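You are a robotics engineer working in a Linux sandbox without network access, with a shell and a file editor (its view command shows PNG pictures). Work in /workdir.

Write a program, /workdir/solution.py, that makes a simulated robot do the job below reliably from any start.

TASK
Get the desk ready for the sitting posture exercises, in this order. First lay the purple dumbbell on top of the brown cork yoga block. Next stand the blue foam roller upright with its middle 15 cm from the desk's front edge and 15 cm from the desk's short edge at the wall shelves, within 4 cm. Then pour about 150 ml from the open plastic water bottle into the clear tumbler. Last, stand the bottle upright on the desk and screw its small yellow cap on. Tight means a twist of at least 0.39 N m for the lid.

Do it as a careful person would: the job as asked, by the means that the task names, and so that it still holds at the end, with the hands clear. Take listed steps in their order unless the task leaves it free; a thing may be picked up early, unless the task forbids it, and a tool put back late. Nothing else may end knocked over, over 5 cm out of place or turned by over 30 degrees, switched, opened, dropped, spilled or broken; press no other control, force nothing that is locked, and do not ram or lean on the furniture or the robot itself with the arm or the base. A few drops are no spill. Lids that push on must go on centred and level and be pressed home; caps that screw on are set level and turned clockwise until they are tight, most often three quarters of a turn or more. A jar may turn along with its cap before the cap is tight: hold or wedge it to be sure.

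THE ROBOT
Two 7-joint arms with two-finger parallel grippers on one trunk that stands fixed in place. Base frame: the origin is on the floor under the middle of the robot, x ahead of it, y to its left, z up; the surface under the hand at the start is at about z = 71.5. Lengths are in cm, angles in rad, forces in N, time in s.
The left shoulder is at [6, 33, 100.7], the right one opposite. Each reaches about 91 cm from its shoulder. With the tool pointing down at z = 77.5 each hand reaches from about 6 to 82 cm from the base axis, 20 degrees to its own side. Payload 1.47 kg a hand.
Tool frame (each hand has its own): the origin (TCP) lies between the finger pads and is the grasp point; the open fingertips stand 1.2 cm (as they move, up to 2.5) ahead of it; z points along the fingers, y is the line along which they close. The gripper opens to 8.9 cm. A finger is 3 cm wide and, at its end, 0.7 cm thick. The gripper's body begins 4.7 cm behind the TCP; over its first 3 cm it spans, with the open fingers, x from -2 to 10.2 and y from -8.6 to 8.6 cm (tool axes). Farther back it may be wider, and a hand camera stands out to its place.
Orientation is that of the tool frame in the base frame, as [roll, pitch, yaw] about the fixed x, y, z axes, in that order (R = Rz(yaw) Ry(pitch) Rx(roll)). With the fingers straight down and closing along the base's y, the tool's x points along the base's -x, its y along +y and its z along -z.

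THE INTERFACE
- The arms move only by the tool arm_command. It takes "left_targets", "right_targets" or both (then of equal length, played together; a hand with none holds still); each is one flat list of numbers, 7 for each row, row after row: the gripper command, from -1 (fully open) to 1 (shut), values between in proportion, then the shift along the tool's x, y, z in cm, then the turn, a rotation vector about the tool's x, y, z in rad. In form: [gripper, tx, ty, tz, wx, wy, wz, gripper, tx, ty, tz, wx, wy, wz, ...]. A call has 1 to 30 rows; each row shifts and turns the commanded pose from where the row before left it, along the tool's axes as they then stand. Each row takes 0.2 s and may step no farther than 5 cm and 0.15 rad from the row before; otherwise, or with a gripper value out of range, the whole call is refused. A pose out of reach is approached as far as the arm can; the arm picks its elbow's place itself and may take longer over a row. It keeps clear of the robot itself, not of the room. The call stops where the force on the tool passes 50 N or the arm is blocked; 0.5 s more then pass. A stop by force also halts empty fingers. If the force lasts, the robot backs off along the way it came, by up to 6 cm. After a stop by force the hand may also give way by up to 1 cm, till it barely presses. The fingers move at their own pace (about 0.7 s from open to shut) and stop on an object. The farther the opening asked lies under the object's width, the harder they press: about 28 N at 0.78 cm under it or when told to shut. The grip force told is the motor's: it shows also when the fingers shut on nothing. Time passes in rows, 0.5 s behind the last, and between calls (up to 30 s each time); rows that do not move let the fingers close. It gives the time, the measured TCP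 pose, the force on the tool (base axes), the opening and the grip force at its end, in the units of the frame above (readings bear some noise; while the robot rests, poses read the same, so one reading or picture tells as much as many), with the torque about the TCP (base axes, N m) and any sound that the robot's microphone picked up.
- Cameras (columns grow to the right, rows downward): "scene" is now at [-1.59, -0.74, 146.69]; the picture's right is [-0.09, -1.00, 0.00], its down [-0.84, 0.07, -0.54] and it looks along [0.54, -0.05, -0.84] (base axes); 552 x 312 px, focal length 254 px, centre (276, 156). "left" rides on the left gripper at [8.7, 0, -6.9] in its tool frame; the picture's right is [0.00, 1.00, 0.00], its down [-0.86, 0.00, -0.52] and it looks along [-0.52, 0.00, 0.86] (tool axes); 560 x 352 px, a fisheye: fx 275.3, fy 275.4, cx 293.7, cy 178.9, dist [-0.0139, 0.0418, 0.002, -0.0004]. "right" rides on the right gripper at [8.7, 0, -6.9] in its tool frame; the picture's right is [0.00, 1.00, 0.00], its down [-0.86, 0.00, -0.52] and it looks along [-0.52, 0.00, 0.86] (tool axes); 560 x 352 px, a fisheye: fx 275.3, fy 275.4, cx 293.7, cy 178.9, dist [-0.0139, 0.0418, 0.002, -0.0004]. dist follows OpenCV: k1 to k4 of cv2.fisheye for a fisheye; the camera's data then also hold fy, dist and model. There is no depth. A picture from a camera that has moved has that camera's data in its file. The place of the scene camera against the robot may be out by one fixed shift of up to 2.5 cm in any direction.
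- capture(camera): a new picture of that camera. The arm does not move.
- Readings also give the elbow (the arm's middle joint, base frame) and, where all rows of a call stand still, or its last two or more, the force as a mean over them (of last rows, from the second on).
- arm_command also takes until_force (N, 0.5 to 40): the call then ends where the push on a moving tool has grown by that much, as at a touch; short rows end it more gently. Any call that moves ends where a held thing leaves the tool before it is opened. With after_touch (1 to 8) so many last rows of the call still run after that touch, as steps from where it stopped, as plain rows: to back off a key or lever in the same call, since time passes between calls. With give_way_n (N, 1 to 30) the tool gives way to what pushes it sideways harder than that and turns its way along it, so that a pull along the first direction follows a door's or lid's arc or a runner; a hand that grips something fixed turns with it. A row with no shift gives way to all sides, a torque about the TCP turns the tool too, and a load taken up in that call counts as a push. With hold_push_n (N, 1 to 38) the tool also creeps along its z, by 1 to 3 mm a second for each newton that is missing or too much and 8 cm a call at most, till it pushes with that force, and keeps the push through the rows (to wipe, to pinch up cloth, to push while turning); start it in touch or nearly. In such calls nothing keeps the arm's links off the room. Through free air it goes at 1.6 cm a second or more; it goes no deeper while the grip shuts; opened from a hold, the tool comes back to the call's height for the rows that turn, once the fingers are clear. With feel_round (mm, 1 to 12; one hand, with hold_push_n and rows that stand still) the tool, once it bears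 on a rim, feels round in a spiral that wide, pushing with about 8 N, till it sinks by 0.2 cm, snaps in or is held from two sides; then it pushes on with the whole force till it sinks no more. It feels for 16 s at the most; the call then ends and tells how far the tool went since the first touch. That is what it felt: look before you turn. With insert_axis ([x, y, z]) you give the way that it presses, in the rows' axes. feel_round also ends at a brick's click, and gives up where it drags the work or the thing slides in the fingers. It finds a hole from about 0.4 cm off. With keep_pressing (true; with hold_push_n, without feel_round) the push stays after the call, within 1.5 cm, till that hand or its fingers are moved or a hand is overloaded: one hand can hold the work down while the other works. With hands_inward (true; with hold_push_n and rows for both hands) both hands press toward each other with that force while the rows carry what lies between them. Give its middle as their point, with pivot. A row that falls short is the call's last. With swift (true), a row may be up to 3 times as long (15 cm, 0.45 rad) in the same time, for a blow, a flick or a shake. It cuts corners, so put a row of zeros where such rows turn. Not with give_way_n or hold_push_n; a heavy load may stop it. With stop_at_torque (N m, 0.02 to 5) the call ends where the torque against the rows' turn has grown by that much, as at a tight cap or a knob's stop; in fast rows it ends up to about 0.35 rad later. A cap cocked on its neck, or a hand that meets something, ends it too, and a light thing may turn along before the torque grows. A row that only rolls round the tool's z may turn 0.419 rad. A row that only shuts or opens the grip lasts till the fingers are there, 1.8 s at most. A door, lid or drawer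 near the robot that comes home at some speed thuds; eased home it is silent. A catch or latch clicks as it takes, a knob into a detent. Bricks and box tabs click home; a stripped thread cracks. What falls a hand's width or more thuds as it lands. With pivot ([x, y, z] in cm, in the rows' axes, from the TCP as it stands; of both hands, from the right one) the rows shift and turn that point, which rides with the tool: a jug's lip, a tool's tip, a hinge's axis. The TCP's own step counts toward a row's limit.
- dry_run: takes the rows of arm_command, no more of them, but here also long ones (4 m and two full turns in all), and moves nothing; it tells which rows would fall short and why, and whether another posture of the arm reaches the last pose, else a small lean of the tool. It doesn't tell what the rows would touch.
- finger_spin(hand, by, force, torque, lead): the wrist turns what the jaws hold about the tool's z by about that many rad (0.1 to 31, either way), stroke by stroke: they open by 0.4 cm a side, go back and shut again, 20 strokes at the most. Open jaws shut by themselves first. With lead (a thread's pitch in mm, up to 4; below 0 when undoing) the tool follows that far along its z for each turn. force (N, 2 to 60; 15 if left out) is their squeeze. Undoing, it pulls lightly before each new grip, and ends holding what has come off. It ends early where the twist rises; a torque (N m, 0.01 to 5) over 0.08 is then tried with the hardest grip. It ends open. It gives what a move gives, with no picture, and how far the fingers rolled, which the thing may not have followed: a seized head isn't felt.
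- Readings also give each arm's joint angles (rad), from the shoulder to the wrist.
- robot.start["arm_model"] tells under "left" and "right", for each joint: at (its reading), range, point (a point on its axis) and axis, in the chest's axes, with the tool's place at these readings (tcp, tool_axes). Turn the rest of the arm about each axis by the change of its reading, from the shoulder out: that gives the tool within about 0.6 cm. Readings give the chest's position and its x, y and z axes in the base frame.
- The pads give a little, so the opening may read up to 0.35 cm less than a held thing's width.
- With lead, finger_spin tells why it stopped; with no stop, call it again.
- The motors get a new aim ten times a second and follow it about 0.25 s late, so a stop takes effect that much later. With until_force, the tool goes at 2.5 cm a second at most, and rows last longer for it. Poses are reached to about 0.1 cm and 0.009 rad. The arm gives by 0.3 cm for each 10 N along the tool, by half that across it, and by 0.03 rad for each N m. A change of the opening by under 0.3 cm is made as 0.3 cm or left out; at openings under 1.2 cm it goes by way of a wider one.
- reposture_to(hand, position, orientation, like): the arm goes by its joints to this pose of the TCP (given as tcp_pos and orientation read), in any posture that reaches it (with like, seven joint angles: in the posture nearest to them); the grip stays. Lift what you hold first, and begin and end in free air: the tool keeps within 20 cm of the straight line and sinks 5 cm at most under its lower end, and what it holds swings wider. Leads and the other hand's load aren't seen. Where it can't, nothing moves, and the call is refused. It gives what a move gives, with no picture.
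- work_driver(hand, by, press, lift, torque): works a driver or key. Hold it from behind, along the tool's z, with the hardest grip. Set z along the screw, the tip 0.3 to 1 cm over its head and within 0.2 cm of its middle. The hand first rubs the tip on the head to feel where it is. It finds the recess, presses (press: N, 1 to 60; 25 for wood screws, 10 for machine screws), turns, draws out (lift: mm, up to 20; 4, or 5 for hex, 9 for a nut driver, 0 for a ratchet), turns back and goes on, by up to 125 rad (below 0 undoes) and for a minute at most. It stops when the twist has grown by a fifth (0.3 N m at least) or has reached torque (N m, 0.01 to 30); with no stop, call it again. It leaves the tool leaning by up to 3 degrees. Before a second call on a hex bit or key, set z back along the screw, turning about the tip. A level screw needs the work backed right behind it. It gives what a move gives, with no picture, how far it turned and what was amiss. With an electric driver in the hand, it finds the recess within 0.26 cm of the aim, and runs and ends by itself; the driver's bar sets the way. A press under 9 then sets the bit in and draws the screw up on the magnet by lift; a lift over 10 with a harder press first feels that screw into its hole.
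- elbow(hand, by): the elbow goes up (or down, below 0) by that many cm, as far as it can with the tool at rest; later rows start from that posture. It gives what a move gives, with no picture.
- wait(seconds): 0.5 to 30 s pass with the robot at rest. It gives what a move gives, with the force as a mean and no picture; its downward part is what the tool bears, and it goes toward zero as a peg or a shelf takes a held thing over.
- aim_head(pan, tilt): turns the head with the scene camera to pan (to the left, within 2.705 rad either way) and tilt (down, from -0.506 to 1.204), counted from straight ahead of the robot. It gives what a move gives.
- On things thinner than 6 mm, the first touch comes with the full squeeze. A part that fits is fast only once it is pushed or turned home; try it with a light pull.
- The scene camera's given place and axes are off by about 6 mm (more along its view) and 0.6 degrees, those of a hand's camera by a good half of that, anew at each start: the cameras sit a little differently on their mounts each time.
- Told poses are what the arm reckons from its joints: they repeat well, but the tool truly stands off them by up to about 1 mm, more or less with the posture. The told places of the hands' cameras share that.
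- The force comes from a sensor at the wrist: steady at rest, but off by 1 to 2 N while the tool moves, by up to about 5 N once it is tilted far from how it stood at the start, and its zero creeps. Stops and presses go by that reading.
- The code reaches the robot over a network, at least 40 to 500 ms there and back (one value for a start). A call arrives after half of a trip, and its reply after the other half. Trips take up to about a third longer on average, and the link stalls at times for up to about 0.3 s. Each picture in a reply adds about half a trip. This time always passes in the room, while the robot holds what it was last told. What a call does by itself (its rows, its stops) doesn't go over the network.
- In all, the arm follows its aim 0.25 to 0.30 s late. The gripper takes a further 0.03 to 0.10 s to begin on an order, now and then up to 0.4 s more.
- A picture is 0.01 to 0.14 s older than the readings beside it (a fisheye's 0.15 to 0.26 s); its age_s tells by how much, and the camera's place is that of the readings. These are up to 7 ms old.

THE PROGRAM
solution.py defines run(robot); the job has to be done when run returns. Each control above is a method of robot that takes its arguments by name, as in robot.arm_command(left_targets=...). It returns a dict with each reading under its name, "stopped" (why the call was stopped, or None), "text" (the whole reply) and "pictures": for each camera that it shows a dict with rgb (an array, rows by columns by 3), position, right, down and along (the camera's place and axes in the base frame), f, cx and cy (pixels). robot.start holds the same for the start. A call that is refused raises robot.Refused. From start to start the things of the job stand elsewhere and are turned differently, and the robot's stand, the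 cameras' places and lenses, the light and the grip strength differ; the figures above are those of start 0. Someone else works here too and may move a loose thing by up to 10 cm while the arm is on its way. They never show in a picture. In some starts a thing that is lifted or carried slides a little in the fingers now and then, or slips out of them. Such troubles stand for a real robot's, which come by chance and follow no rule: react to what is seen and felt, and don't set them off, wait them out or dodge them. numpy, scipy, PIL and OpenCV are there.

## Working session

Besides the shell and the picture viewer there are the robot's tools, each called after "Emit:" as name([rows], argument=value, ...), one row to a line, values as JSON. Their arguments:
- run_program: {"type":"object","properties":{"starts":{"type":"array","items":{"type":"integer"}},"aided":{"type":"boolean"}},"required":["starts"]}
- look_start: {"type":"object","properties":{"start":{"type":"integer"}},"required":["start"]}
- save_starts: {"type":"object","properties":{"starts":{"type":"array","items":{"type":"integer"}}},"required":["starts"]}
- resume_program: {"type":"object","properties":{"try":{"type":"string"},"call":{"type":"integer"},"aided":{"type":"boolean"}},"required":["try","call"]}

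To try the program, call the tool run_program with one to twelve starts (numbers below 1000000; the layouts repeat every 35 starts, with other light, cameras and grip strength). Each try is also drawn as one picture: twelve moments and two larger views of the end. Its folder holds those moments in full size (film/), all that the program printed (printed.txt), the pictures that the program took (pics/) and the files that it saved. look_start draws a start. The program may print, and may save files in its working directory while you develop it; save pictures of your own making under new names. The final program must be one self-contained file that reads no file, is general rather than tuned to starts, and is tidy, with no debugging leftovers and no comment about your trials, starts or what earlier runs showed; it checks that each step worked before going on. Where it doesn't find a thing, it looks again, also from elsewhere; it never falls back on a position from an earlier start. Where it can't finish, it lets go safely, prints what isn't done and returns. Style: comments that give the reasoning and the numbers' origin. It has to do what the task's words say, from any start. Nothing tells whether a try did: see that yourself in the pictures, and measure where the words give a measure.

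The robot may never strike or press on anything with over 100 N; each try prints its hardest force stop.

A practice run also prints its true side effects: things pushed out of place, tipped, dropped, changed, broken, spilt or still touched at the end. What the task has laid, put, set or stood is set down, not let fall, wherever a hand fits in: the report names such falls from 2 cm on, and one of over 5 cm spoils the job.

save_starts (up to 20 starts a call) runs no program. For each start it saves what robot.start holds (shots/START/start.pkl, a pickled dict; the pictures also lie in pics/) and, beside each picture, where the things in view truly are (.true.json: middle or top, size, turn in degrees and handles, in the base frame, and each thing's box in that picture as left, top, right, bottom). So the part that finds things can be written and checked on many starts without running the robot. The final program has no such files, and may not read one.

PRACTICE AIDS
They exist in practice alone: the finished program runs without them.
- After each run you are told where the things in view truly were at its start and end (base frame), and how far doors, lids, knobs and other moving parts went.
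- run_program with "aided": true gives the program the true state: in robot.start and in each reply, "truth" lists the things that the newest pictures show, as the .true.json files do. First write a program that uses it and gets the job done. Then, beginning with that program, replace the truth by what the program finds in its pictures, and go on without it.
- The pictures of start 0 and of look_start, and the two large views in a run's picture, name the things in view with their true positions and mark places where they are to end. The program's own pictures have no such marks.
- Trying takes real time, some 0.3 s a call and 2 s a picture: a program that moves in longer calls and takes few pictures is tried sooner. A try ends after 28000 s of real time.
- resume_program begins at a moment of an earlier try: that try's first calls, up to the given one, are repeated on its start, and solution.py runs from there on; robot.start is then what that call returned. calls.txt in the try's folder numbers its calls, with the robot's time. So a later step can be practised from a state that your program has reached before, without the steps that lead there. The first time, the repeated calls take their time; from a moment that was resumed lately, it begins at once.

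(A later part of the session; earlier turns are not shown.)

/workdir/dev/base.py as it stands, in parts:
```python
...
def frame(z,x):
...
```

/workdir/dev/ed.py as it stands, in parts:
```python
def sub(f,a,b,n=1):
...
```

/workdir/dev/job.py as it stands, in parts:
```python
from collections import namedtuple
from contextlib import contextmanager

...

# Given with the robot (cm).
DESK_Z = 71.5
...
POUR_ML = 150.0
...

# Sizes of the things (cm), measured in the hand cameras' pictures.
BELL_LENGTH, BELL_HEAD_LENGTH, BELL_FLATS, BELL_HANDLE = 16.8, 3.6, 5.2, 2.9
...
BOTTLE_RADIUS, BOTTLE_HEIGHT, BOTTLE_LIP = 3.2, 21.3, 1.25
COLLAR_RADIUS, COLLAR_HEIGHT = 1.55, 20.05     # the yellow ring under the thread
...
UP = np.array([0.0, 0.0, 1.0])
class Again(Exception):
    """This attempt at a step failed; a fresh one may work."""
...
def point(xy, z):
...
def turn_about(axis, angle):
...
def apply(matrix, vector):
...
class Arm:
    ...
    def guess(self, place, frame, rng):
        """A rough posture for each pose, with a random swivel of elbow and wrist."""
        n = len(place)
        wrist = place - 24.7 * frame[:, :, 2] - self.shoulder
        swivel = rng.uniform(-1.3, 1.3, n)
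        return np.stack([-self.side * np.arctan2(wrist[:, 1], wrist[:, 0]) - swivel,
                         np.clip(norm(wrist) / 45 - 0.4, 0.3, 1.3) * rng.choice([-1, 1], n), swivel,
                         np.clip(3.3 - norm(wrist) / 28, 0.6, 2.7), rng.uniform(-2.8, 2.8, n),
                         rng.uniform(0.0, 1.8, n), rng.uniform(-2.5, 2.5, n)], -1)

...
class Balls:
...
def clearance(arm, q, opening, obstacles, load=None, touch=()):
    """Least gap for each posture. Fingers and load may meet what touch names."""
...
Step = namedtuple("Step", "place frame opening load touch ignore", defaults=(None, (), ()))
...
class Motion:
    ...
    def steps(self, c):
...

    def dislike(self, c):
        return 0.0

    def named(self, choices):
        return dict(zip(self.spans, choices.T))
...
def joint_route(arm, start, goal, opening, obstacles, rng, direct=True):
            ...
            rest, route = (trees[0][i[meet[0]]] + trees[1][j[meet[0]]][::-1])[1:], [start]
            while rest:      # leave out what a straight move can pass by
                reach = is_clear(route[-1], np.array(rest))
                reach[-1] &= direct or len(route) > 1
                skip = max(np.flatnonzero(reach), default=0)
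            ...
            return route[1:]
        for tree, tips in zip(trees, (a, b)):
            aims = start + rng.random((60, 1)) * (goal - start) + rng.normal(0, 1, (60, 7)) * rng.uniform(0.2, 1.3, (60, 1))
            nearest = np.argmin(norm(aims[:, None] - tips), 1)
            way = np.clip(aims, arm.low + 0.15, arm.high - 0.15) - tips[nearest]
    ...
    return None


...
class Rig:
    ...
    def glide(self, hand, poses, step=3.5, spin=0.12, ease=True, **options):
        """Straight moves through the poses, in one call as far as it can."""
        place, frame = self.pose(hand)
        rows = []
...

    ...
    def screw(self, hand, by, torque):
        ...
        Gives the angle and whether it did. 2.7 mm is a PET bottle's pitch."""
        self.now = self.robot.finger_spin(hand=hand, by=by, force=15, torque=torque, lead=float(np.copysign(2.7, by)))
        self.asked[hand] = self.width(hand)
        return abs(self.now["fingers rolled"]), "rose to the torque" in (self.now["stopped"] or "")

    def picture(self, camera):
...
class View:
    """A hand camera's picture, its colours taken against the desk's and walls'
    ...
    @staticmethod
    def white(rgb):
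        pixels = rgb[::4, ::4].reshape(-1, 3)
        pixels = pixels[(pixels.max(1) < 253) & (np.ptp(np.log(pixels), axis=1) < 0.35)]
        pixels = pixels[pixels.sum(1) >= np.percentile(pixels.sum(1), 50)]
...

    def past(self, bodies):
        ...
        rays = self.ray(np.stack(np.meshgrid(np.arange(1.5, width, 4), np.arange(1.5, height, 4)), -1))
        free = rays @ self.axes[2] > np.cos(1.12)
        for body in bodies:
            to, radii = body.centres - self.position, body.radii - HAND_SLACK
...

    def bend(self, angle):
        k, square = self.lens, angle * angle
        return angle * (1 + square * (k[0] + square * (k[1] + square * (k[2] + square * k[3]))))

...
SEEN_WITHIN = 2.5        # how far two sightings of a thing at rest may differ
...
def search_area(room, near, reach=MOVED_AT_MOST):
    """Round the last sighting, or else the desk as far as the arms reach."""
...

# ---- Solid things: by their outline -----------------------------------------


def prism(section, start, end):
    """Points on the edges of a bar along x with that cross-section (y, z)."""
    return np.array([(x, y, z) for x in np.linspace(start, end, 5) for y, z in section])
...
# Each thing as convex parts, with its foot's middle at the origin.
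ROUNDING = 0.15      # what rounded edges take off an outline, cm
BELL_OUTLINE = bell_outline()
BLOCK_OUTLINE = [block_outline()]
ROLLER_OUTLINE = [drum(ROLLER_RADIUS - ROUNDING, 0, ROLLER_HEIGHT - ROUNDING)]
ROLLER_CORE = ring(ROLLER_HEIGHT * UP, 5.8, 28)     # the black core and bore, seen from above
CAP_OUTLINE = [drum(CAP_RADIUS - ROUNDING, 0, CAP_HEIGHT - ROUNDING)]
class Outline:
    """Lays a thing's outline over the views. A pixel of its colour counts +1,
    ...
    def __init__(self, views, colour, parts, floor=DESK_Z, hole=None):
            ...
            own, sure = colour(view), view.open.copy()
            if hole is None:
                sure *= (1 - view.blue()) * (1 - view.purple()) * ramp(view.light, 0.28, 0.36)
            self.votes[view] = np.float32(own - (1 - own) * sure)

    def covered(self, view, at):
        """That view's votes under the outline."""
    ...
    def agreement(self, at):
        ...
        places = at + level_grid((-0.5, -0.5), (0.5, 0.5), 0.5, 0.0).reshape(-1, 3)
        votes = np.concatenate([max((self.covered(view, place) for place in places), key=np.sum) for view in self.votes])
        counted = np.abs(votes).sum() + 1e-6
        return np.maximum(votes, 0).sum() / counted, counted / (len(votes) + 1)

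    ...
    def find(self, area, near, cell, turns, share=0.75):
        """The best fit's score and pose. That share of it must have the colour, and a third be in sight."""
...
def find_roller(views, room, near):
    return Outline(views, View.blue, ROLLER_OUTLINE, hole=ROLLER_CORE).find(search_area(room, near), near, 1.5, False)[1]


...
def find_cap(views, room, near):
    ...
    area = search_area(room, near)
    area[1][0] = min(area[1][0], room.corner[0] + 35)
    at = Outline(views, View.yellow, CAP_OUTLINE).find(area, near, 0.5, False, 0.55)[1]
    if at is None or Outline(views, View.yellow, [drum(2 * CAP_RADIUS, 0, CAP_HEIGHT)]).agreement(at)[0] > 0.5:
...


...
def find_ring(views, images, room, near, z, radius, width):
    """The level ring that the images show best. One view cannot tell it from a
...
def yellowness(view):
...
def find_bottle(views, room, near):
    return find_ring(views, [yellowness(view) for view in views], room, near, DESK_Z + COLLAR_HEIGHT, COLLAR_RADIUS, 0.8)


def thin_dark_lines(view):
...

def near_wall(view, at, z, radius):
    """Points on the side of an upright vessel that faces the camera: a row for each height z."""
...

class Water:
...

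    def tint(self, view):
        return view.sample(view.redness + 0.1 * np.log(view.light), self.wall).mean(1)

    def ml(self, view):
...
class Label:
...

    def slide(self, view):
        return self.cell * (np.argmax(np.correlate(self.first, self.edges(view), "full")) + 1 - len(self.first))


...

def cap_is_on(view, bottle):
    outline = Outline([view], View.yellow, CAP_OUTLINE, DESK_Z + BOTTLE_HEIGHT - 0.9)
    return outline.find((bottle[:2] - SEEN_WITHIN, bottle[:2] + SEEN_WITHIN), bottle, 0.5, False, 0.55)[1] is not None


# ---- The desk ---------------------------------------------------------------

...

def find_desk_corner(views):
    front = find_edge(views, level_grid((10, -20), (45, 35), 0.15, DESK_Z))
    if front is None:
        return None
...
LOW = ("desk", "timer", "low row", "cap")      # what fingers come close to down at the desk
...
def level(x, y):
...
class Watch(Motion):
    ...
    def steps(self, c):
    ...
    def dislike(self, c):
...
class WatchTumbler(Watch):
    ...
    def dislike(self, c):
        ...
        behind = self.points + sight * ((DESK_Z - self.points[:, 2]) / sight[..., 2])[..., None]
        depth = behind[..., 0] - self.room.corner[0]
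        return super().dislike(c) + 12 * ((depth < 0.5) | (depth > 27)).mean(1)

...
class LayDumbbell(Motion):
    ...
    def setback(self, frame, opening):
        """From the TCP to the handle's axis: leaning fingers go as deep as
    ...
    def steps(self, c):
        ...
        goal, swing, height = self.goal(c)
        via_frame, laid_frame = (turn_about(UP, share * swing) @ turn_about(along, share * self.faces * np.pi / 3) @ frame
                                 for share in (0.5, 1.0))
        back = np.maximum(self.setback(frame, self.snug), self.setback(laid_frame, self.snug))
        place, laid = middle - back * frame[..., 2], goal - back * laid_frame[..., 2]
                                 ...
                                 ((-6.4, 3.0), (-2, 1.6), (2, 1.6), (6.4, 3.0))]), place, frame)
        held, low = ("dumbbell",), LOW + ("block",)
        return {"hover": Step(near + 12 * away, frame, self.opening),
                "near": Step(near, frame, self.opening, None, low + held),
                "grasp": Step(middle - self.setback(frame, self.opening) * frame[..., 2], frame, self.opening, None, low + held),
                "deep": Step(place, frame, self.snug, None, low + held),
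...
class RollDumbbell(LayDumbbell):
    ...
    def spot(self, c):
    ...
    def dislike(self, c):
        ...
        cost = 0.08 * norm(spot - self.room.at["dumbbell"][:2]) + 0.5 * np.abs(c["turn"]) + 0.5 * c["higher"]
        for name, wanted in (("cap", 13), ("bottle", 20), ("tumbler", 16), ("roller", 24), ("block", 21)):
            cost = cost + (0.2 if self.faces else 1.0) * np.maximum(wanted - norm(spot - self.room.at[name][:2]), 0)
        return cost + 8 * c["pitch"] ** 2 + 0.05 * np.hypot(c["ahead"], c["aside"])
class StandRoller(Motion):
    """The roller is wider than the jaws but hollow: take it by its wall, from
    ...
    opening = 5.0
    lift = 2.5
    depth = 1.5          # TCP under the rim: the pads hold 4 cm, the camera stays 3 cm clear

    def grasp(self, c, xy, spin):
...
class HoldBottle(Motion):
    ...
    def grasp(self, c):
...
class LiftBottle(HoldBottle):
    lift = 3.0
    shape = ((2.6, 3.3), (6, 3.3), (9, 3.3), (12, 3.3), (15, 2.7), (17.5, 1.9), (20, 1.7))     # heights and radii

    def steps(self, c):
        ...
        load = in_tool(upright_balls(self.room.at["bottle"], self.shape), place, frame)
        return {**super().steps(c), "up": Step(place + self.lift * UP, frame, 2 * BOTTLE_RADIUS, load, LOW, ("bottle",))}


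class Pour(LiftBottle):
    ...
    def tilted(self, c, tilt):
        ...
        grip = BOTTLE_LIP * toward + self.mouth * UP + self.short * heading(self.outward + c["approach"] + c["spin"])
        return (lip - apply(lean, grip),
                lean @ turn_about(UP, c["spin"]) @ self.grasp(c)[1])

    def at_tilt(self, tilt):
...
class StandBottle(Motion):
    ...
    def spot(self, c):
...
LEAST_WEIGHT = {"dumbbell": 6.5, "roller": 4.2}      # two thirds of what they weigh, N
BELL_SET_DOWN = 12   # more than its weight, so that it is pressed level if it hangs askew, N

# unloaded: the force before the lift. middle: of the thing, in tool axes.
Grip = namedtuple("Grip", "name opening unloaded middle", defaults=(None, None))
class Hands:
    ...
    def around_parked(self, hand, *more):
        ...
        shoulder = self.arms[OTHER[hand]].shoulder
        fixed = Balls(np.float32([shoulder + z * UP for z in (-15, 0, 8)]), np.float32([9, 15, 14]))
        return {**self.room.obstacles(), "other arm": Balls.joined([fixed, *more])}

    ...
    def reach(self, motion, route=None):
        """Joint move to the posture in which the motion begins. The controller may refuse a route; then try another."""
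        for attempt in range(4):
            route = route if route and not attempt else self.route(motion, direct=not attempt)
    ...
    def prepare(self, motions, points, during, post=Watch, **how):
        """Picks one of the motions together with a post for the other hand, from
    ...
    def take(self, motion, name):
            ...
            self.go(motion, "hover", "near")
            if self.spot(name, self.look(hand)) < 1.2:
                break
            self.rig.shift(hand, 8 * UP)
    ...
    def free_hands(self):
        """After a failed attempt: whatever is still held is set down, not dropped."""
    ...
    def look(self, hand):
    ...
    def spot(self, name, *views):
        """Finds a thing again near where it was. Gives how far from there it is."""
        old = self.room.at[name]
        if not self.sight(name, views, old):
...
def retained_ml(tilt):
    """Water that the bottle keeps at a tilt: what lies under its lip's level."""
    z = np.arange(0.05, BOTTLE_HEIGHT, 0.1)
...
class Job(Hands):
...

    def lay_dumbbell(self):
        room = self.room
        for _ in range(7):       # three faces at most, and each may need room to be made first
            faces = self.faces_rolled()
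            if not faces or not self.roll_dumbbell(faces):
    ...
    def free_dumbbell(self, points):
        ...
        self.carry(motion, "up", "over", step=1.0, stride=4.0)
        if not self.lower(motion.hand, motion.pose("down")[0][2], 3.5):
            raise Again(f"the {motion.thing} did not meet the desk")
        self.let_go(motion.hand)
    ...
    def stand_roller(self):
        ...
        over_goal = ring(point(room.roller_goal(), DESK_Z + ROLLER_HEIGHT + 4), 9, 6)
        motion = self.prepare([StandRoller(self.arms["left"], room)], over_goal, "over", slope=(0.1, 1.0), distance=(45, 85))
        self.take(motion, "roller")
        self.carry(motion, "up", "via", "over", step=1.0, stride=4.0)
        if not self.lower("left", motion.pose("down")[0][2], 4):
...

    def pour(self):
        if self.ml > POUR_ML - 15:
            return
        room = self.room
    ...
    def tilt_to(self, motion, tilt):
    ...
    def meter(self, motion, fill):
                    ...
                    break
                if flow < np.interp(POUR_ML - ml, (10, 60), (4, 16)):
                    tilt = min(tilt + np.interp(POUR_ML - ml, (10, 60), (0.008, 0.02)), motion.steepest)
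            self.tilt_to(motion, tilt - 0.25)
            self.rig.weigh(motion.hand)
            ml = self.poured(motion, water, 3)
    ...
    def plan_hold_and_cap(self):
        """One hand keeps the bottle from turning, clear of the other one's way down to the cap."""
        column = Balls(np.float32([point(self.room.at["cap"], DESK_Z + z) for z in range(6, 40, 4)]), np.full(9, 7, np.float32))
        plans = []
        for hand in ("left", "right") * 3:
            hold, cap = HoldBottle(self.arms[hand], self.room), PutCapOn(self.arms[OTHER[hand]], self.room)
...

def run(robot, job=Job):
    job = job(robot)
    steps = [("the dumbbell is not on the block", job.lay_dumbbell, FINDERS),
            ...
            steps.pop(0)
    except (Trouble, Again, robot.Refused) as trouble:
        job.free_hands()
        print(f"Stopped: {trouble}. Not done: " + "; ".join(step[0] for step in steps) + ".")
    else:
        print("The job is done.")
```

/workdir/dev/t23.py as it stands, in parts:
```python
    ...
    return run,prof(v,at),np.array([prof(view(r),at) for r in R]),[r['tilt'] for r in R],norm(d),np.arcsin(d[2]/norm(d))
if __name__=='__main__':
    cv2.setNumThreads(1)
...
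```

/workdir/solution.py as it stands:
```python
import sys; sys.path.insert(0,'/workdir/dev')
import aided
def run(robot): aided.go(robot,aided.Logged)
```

View /workdir/tmp/b.png

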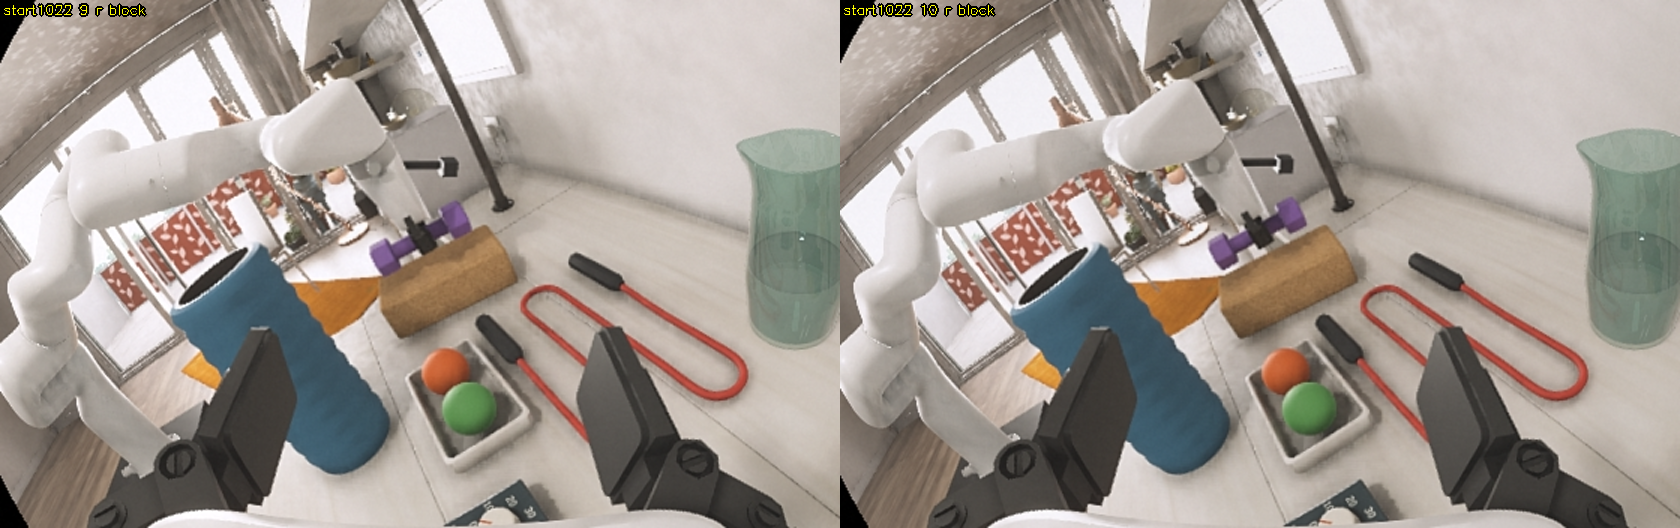

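```bash
cd /workdir; cat dev/ed.py; cp -r src tmp/src_before_final; cat > tmp/e.py <<'EOF'
import sys; sys.path.insert(0,'/workdir/dev')
from ed import *
sub('src/00_head.py','from collections import namedtuple','''"""Gets the desk ready: dumbbell onto the block, roller to its place, 150 ml
of water into the tumbler, cap onto the bottle.

The things are found in the hand cameras' pictures, by their colours and known
shapes. Each motion is first rehearsed on a model of the arms and the desk.
While one hand works, the other lends its camera. Things may be moved by someone
else or slide in the fingers, so every stage ends with a look or a weighing, and
a step that went wrong is begun afresh.

Lengths are in cm, angles in rad and forces in N, in the robot's base frame.
"""

from collections import namedtuple''')
sub('src/00_head.py','# Sizes of the things (cm), measured in the hand cameras\' pictures.',
    '# The things\' outer sizes, and their details as measured in the hand cameras\' pictures.')
sub('src/00_head.py','# Given with the robot (cm).','# Given with the robot.')

sub('src/30_plan.py','''            aims = start + rng.random((60, 1)) * (goal - start) + rng.normal(0, 1, (60, 7)) * rng.uniform(0.2, 1.3, (60, 1))
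''','''            aims = (start + rng.random((60, 1)) * (goal - start)
                    + rng.normal(0, 1, (60, 7)) * rng.uniform(0.2, 1.3, (60, 1)))
''')
sub('src/30_plan.py','''    def dislike(self, c):
        return 0.0
''','''    def dislike(self, c):
        """Only ranks the ways that work. 2 weighs as much as 1 cm less clearance."""
        return 0.0
''')
sub('src/20_arm.py','''        wrist = place - 24.7 * frame[:, :, 2] - self.shoulder
''','''        wrist = place - 24.7 * frame[:, :, 2] - self.shoulder      # the wrist's distance in the arm model
''')
sub('src/40_rig.py','''        """Straight moves through the poses, in one call as far as it can."""''',
'''        """Straight moves through the poses, in one call as far as it can.
        Rows may be 5 cm and 0.15 rad long; step and spin stay under that."""''')
sub('src/40_rig.py','''        self.now = self.robot.finger_spin(hand=hand, by=by, force=15, torque=torque, lead=float(np.copysign(2.7, by)))
''','''        self.now = self.robot.finger_spin(hand=hand, by=by, force=15, torque=torque,
                                          lead=float(np.copysign(2.7, by)))
''')
sub('src/50_view.py','''    def white(rgb):
''','''    def white(rgb):
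        """The commonest colour among the brighter of the greyish, unclipped pixels."""
''')
sub('src/50_view.py','''        free = rays @ self.axes[2] > np.cos(1.12)
''','''        free = rays @ self.axes[2] > np.cos(1.12)        # the picture's corners are black
''')
sub('src/50_view.py','''    def bend(self, angle):
''','''    def bend(self, angle):
        """OpenCV's fisheye model."""
''')
sub('src/55_find.py','''ROUNDING = 0.15      # what rounded edges take off an outline, cm
''','')
sub('src/55_find.py','''# ---- Solid things: by their outline -----------------------------------------

''','''# ---- Solid things: by their outline -----------------------------------------

ROUNDING = 0.15      # what rounded edges take off an outline, cm

''')
sub('src/55_find.py','''            if hole is None:
                sure *=''','''            if hole is None:         # the roller, the dumbbell and black things may hide it
                sure *=''')
sub('src/55_find.py','''        votes = np.concatenate([max((self.covered(view, place) for place in places), key=np.sum) for view in self.votes])
''','''        votes = np.concatenate([max((self.covered(view, place) for place in places), key=np.sum)
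                                for view in self.votes])
''')
sub('src/55_find.py','''    return Outline(views, View.blue, ROLLER_OUTLINE, hole=ROLLER_CORE).find(search_area(room, near), near, 1.5, False)[1]
''','''    outline = Outline(views, View.blue, ROLLER_OUTLINE, hole=ROLLER_CORE)
    return outline.find(search_area(room, near), near, 1.5, False)[1]
''')
sub('src/55_find.py','''    area[1][0] = min(area[1][0], room.corner[0] + 35)
''','''    area[1][0] = min(area[1][0], room.corner[0] + 35)        # behind that the equipment stands
''')
sub('src/55_find.py','''    return find_ring(views, [yellowness(view) for view in views], room, near, DESK_Z + COLLAR_HEIGHT, COLLAR_RADIUS, 0.8)
''','''    return find_ring(views, [yellowness(view) for view in views], room, near,
                     DESK_Z + COLLAR_HEIGHT, COLLAR_RADIUS, 0.8)
''')
sub('src/55_find.py','''def near_wall(view, at, z, radius):''','''def near_wall(view, at, z, radius):''')
sub('src/55_find.py','''    def tint(self, view):
''','''    def tint(self, view):
        """For each height: lower where it is greener and darker."""
''')
sub('src/55_find.py','''    def slide(self, view):
''','''    def slide(self, view):
        """How far down the band has gone since the first picture."""
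''')
sub('src/55_find.py','''def cap_is_on(view, bottle):
    outline = Outline([view], View.yellow, CAP_OUTLINE, DESK_Z + BOTTLE_HEIGHT - 0.9)
    return outline.find((bottle[:2] - SEEN_WITHIN, bottle[:2] + SEEN_WITHIN), bottle, 0.5, False, 0.55)[1] is not None
''','''def cap_is_on(view, bottle):
    """Screwed home, its lower edge is 0.9 cm under the lip."""
    outline = Outline([view], View.yellow, CAP_OUTLINE, DESK_Z + BOTTLE_HEIGHT - 0.9)
    area = bottle[:2] - SEEN_WITHIN, bottle[:2] + SEEN_WITHIN
    return outline.find(area, bottle, 0.5, False, 0.55)[1] is not None
''')
sub('src/55_find.py','''def find_desk_corner(views):
''','''def find_desk_corner(views):
    """The front edge lies between the trunk and the hands, the edge at the shelves within the left arm's reach."""
''')
sub('src/65_motions.py','''        via_frame, laid_frame = (turn_about(UP, share * swing) @ turn_about(along, share * self.faces * np.pi / 3) @ frame
                                 for share in (0.5, 1.0))
''','''        via_frame, laid_frame = (turn_about(UP, share * swing) @ turn_about(along, share * self.faces * np.pi / 3)
                                 @ frame for share in (0.5, 1.0))
''')
sub('src/65_motions.py','''        held, low = ("dumbbell",), LOW + ("block",)
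''','''        first = middle - self.setback(frame, self.opening) * frame[..., 2]
        held, low = ("dumbbell",), LOW + ("block",)
''')
sub('src/65_motions.py','''Step(middle - self.setback(frame, self.opening) * frame[..., 2], frame, self.opening, None, low + held),''','''Step(first, frame, self.opening, None, low + held),''')
sub('src/65_motions.py','''        for name, wanted in (("cap", 13), ("bottle", 20), ("tumbler", 16), ("roller", 24), ("block", 21)):
''','''        # Middle to middle, these distances leave room for a hand between the things.
        for name, wanted in (("cap", 13), ("bottle", 20), ("tumbler", 16), ("roller", 24), ("block", 21)):
''')
sub('src/65_motions.py','''        return {**super().steps(c), "up": Step(place + self.lift * UP, frame, 2 * BOTTLE_RADIUS, load, LOW, ("bottle",))}
''','''        up = Step(place + self.lift * UP, frame, 2 * BOTTLE_RADIUS, load, LOW, ("bottle",))
        return {**super().steps(c), "up": up}
''')
sub('src/65_motions.py','''    lift = 2.5
''','''    lift = 2.5           # from that low it lands on its foot if it slips out
''')
sub('src/65_motions.py','''    lift = 3.0
''','''    lift = 3.0           # over the cap, and low enough to land on its foot
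''')
sub('src/65_motions.py','''        return (lip - apply(lean, grip),
                lean @ turn_about(UP, c["spin"]) @ self.grasp(c)[1])
''','''        return lip - apply(lean, grip), lean @ turn_about(UP, c["spin"]) @ self.grasp(c)[1]
''')
sub('src/65_motions.py','''        depth = behind[..., 0] - self.room.corner[0]
''','''        depth = behind[..., 0] - self.room.corner[0]         # the equipment begins 28 cm in
''')
sub('src/70_job.py','''BELL_SET_DOWN = 12   # more than its weight, so that it is pressed level if it hangs askew, N
''','''BELL_SET_DOWN = 12   # more than its weight, so that it is pressed level if it hangs askew, N
LIGHT_TOUCH = 3.5    # about twice the error of the moving sensor, N
''')
sub('src/70_job.py','''[2], 3.5):
            raise Again(f"the {motion.thing} did not meet the desk")''','''[2], LIGHT_TOUCH):
            raise Again(f"the {motion.thing} did not meet the desk")''')
sub('src/70_job.py','''[2], 3.5):
            raise Again("the bottle did not meet the desk")''','''[2], LIGHT_TOUCH):
            raise Again("the bottle did not meet the desk")''')
sub('src/70_job.py','''        fixed = Balls(np.float32([shoulder + z * UP for z in (-15, 0, 8)]), np.float32([9, 15, 14]))
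''','''        # Its shoulder's links stay within these balls in any posture.
        fixed = Balls(np.float32([shoulder + z * UP for z in (-15, 0, 8)]), np.float32([9, 15, 14]))
''')
sub('src/70_job.py','''        """Joint move to the posture in which the motion begins. The controller may refuse a route; then try another."""''',
'''        """Joint move to the posture in which the motion begins. The controller
        may refuse a route; then another one is tried."""''')
sub('src/70_job.py','''            if self.spot(name, self.look(hand)) < 1.2:
''','''            if self.spot(name, self.look(hand)) < 1.2:       # any more, and it is approached anew
''')
sub('src/70_job.py','''        """Finds a thing again near where it was. Gives how far from there it is."""''',
'''        """Finds a thing again near where it was. Gives how far from there it
        is, with a turn counted as what it shifts a point 5 cm from the middle."""''')
sub('src/70_job.py','''        motion = self.prepare([StandRoller(self.arms["left"], room)], over_goal, "over", slope=(0.1, 1.0), distance=(45, 85))
''','''        motion = self.prepare([StandRoller(self.arms["left"], room)], over_goal, "over",
                              slope=(0.1, 1.0), distance=(45, 85))
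''')
sub('src/70_job.py','''        column = Balls(np.float32([point(self.room.at["cap"], DESK_Z + z) for z in range(6, 40, 4)]), np.full(9, 7, np.float32))
''','''        column = Balls(np.float32([point(self.room.at["cap"], DESK_Z + z) for z in range(6, 40, 4)]),
                       np.full(9, 7, np.float32))
''')
sub('src/70_job.py','''    """Water that the bottle keeps at a tilt: what lies under its lip's level."""''',
'''    """Water that the bottle keeps at a tilt: what lies under its lip's level,
    summed over slices of its profile (heights and inner radii, from its outline)."""''')
sub('src/70_job.py','''                if flow < np.interp(POUR_ML - ml, (10, 60), (4, 16)):
''','''                # 16 ml/s at first and 4 ml/s at the end, so that the lag matters little.
                if flow < np.interp(POUR_ML - ml, (10, 60), (4, 16)):
''')
sub('src/70_job.py','''            self.tilt_to(motion, tilt - 0.25)
''','''            self.tilt_to(motion, tilt - 0.25)        # stops the flow; then the surface comes to rest
''')
sub('src/70_job.py','''    def lay_dumbbell(self):
        room = self.room
''','''    def lay_dumbbell(self):
        """The block and the roller's place are on the shelves' side, the left hand's."""
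        room = self.room
''')
sub('src/70_job.py','''    def pour(self):
        if self.ml > POUR_ML - 15:
''','''    def pour(self):
        if self.ml > POUR_ML - 15:       # a mishap after the pouring must not lead to a second helping
''')
sub('src/70_job.py','''    except (Trouble, Again, robot.Refused) as trouble:
        job.free_hands()
        print(f"Stopped: {trouble}. Not done: " + "; ".join(step[0] for step in steps) + ".")
    else:
        print("The job is done.")''','''    except Exception as trouble:         # whatever it was, nothing may be left hanging in the fingers
        import traceback; traceback.print_exc()  # DEV
        print(f"Stopped: {trouble}. Not done: " + "; ".join(step[0] for step in steps) + ".")
        with suppress(robot.Refused):
            job.free_hands()
    else:
        print(f"The job is done, with about {job.ml:.0f} ml in the tumbler.")''')
sub('src/00_head.py','from contextlib import contextmanager','from contextlib import contextmanager, suppress')
EOF
python3 tmp/e.py
cat > dev/build.py <<'EOF'
import glob,sys
def build(skip=()):
    return '\n\n'.join(open(f).read() for f in sorted(glob.glob('/workdir/src/*.py')) if not any(k in f for k in skip))
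def final():
    s=''.join(l for l in build().splitlines(True) if not l.rstrip().endswith('# DEV'))
    a='def run(robot, job=Job):\n    job = job(robot)'; assert a in s
    return s.replace(a,'def run(robot):\n    job = Job(robot)')
if __name__=='__main__':
    if sys.argv[1:]==['final']: open('/workdir/solution.py','w').write(final())
    else: open(sys.argv[1] if len(sys.argv)>1 else '/workdir/dev/job.py','w').write(build())
EOF
python3 dev/build.py; python3 dev/build.py final; python3 -c "import solution"; awk 'length>120{print FILENAME": "FNR": "length}' solution.py; python3 -m pyflakes solution.py; python3 -m pycodestyle --max-line-length=120 solution.py | head; grep -n -i -E 'DEV|start [0-9]|trial|truth|earlier run' solution.py; wc solution.py
```

```text
def sub(f,a,b,n=1):
    f='/workdir/'+f; s=open(f).read(); assert s.count(a)==n,(f,a,s.count(a)); open(f,'w').write(s.replace(a,b))
def between(f,a,b,new):
    f='/workdir/'+f; s=open(f).read(); i=s.index(a); j=s.index(b,i) if b else len(s); open(f,'w').write(s[:i]+new+s[j:])
  2269  13154 110272 solution.py
python3.13: No module named pyflakes
python3.13: No module named pycodestyle
```

```bash
cd /workdir; cat > dev/unused.py <<'EOF'
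import ast,re,collections
s=open('/workdir/solution.py').read(); t=ast.parse(s)
uses=collections.Counter()
defs=[]
for n in ast.walk(t):
    if isinstance(n,ast.Name):
        if isinstance(n.ctx,ast.Load): uses[n.id]+=1
        else: defs.append((n.id,n.lineno))
    elif isinstance(n,ast.Attribute):
        if isinstance(n.ctx,ast.Load): uses[n.attr]+=1
        else: defs.append((n.attr,n.lineno))
    elif isinstance(n,(ast.FunctionDef,ast.ClassDef)): defs.append((n.name,n.lineno))
print([d for d in defs if not uses[d[0]] and d[0] not in('_','__init__','run')])
for f in ast.walk(t):
    if isinstance(f,ast.FunctionDef):
        L={n.id for n in ast.walk(f) if isinstance(n,ast.Name) and isinstance(n.ctx,ast.Load)}
        S={n.id for n in ast.walk(f) if isinstance(n,ast.Name) and isinstance(n.ctx,ast.Store)}|{a.arg for a in f.args.args}
        u=S-L-{'_','self','cls'}
        if u: print(f.name,f.lineno,u)
EOF
python3 dev/unused.py
```

```text
[]
steps 404 {'c'}
dislike 407 {'c'}
```

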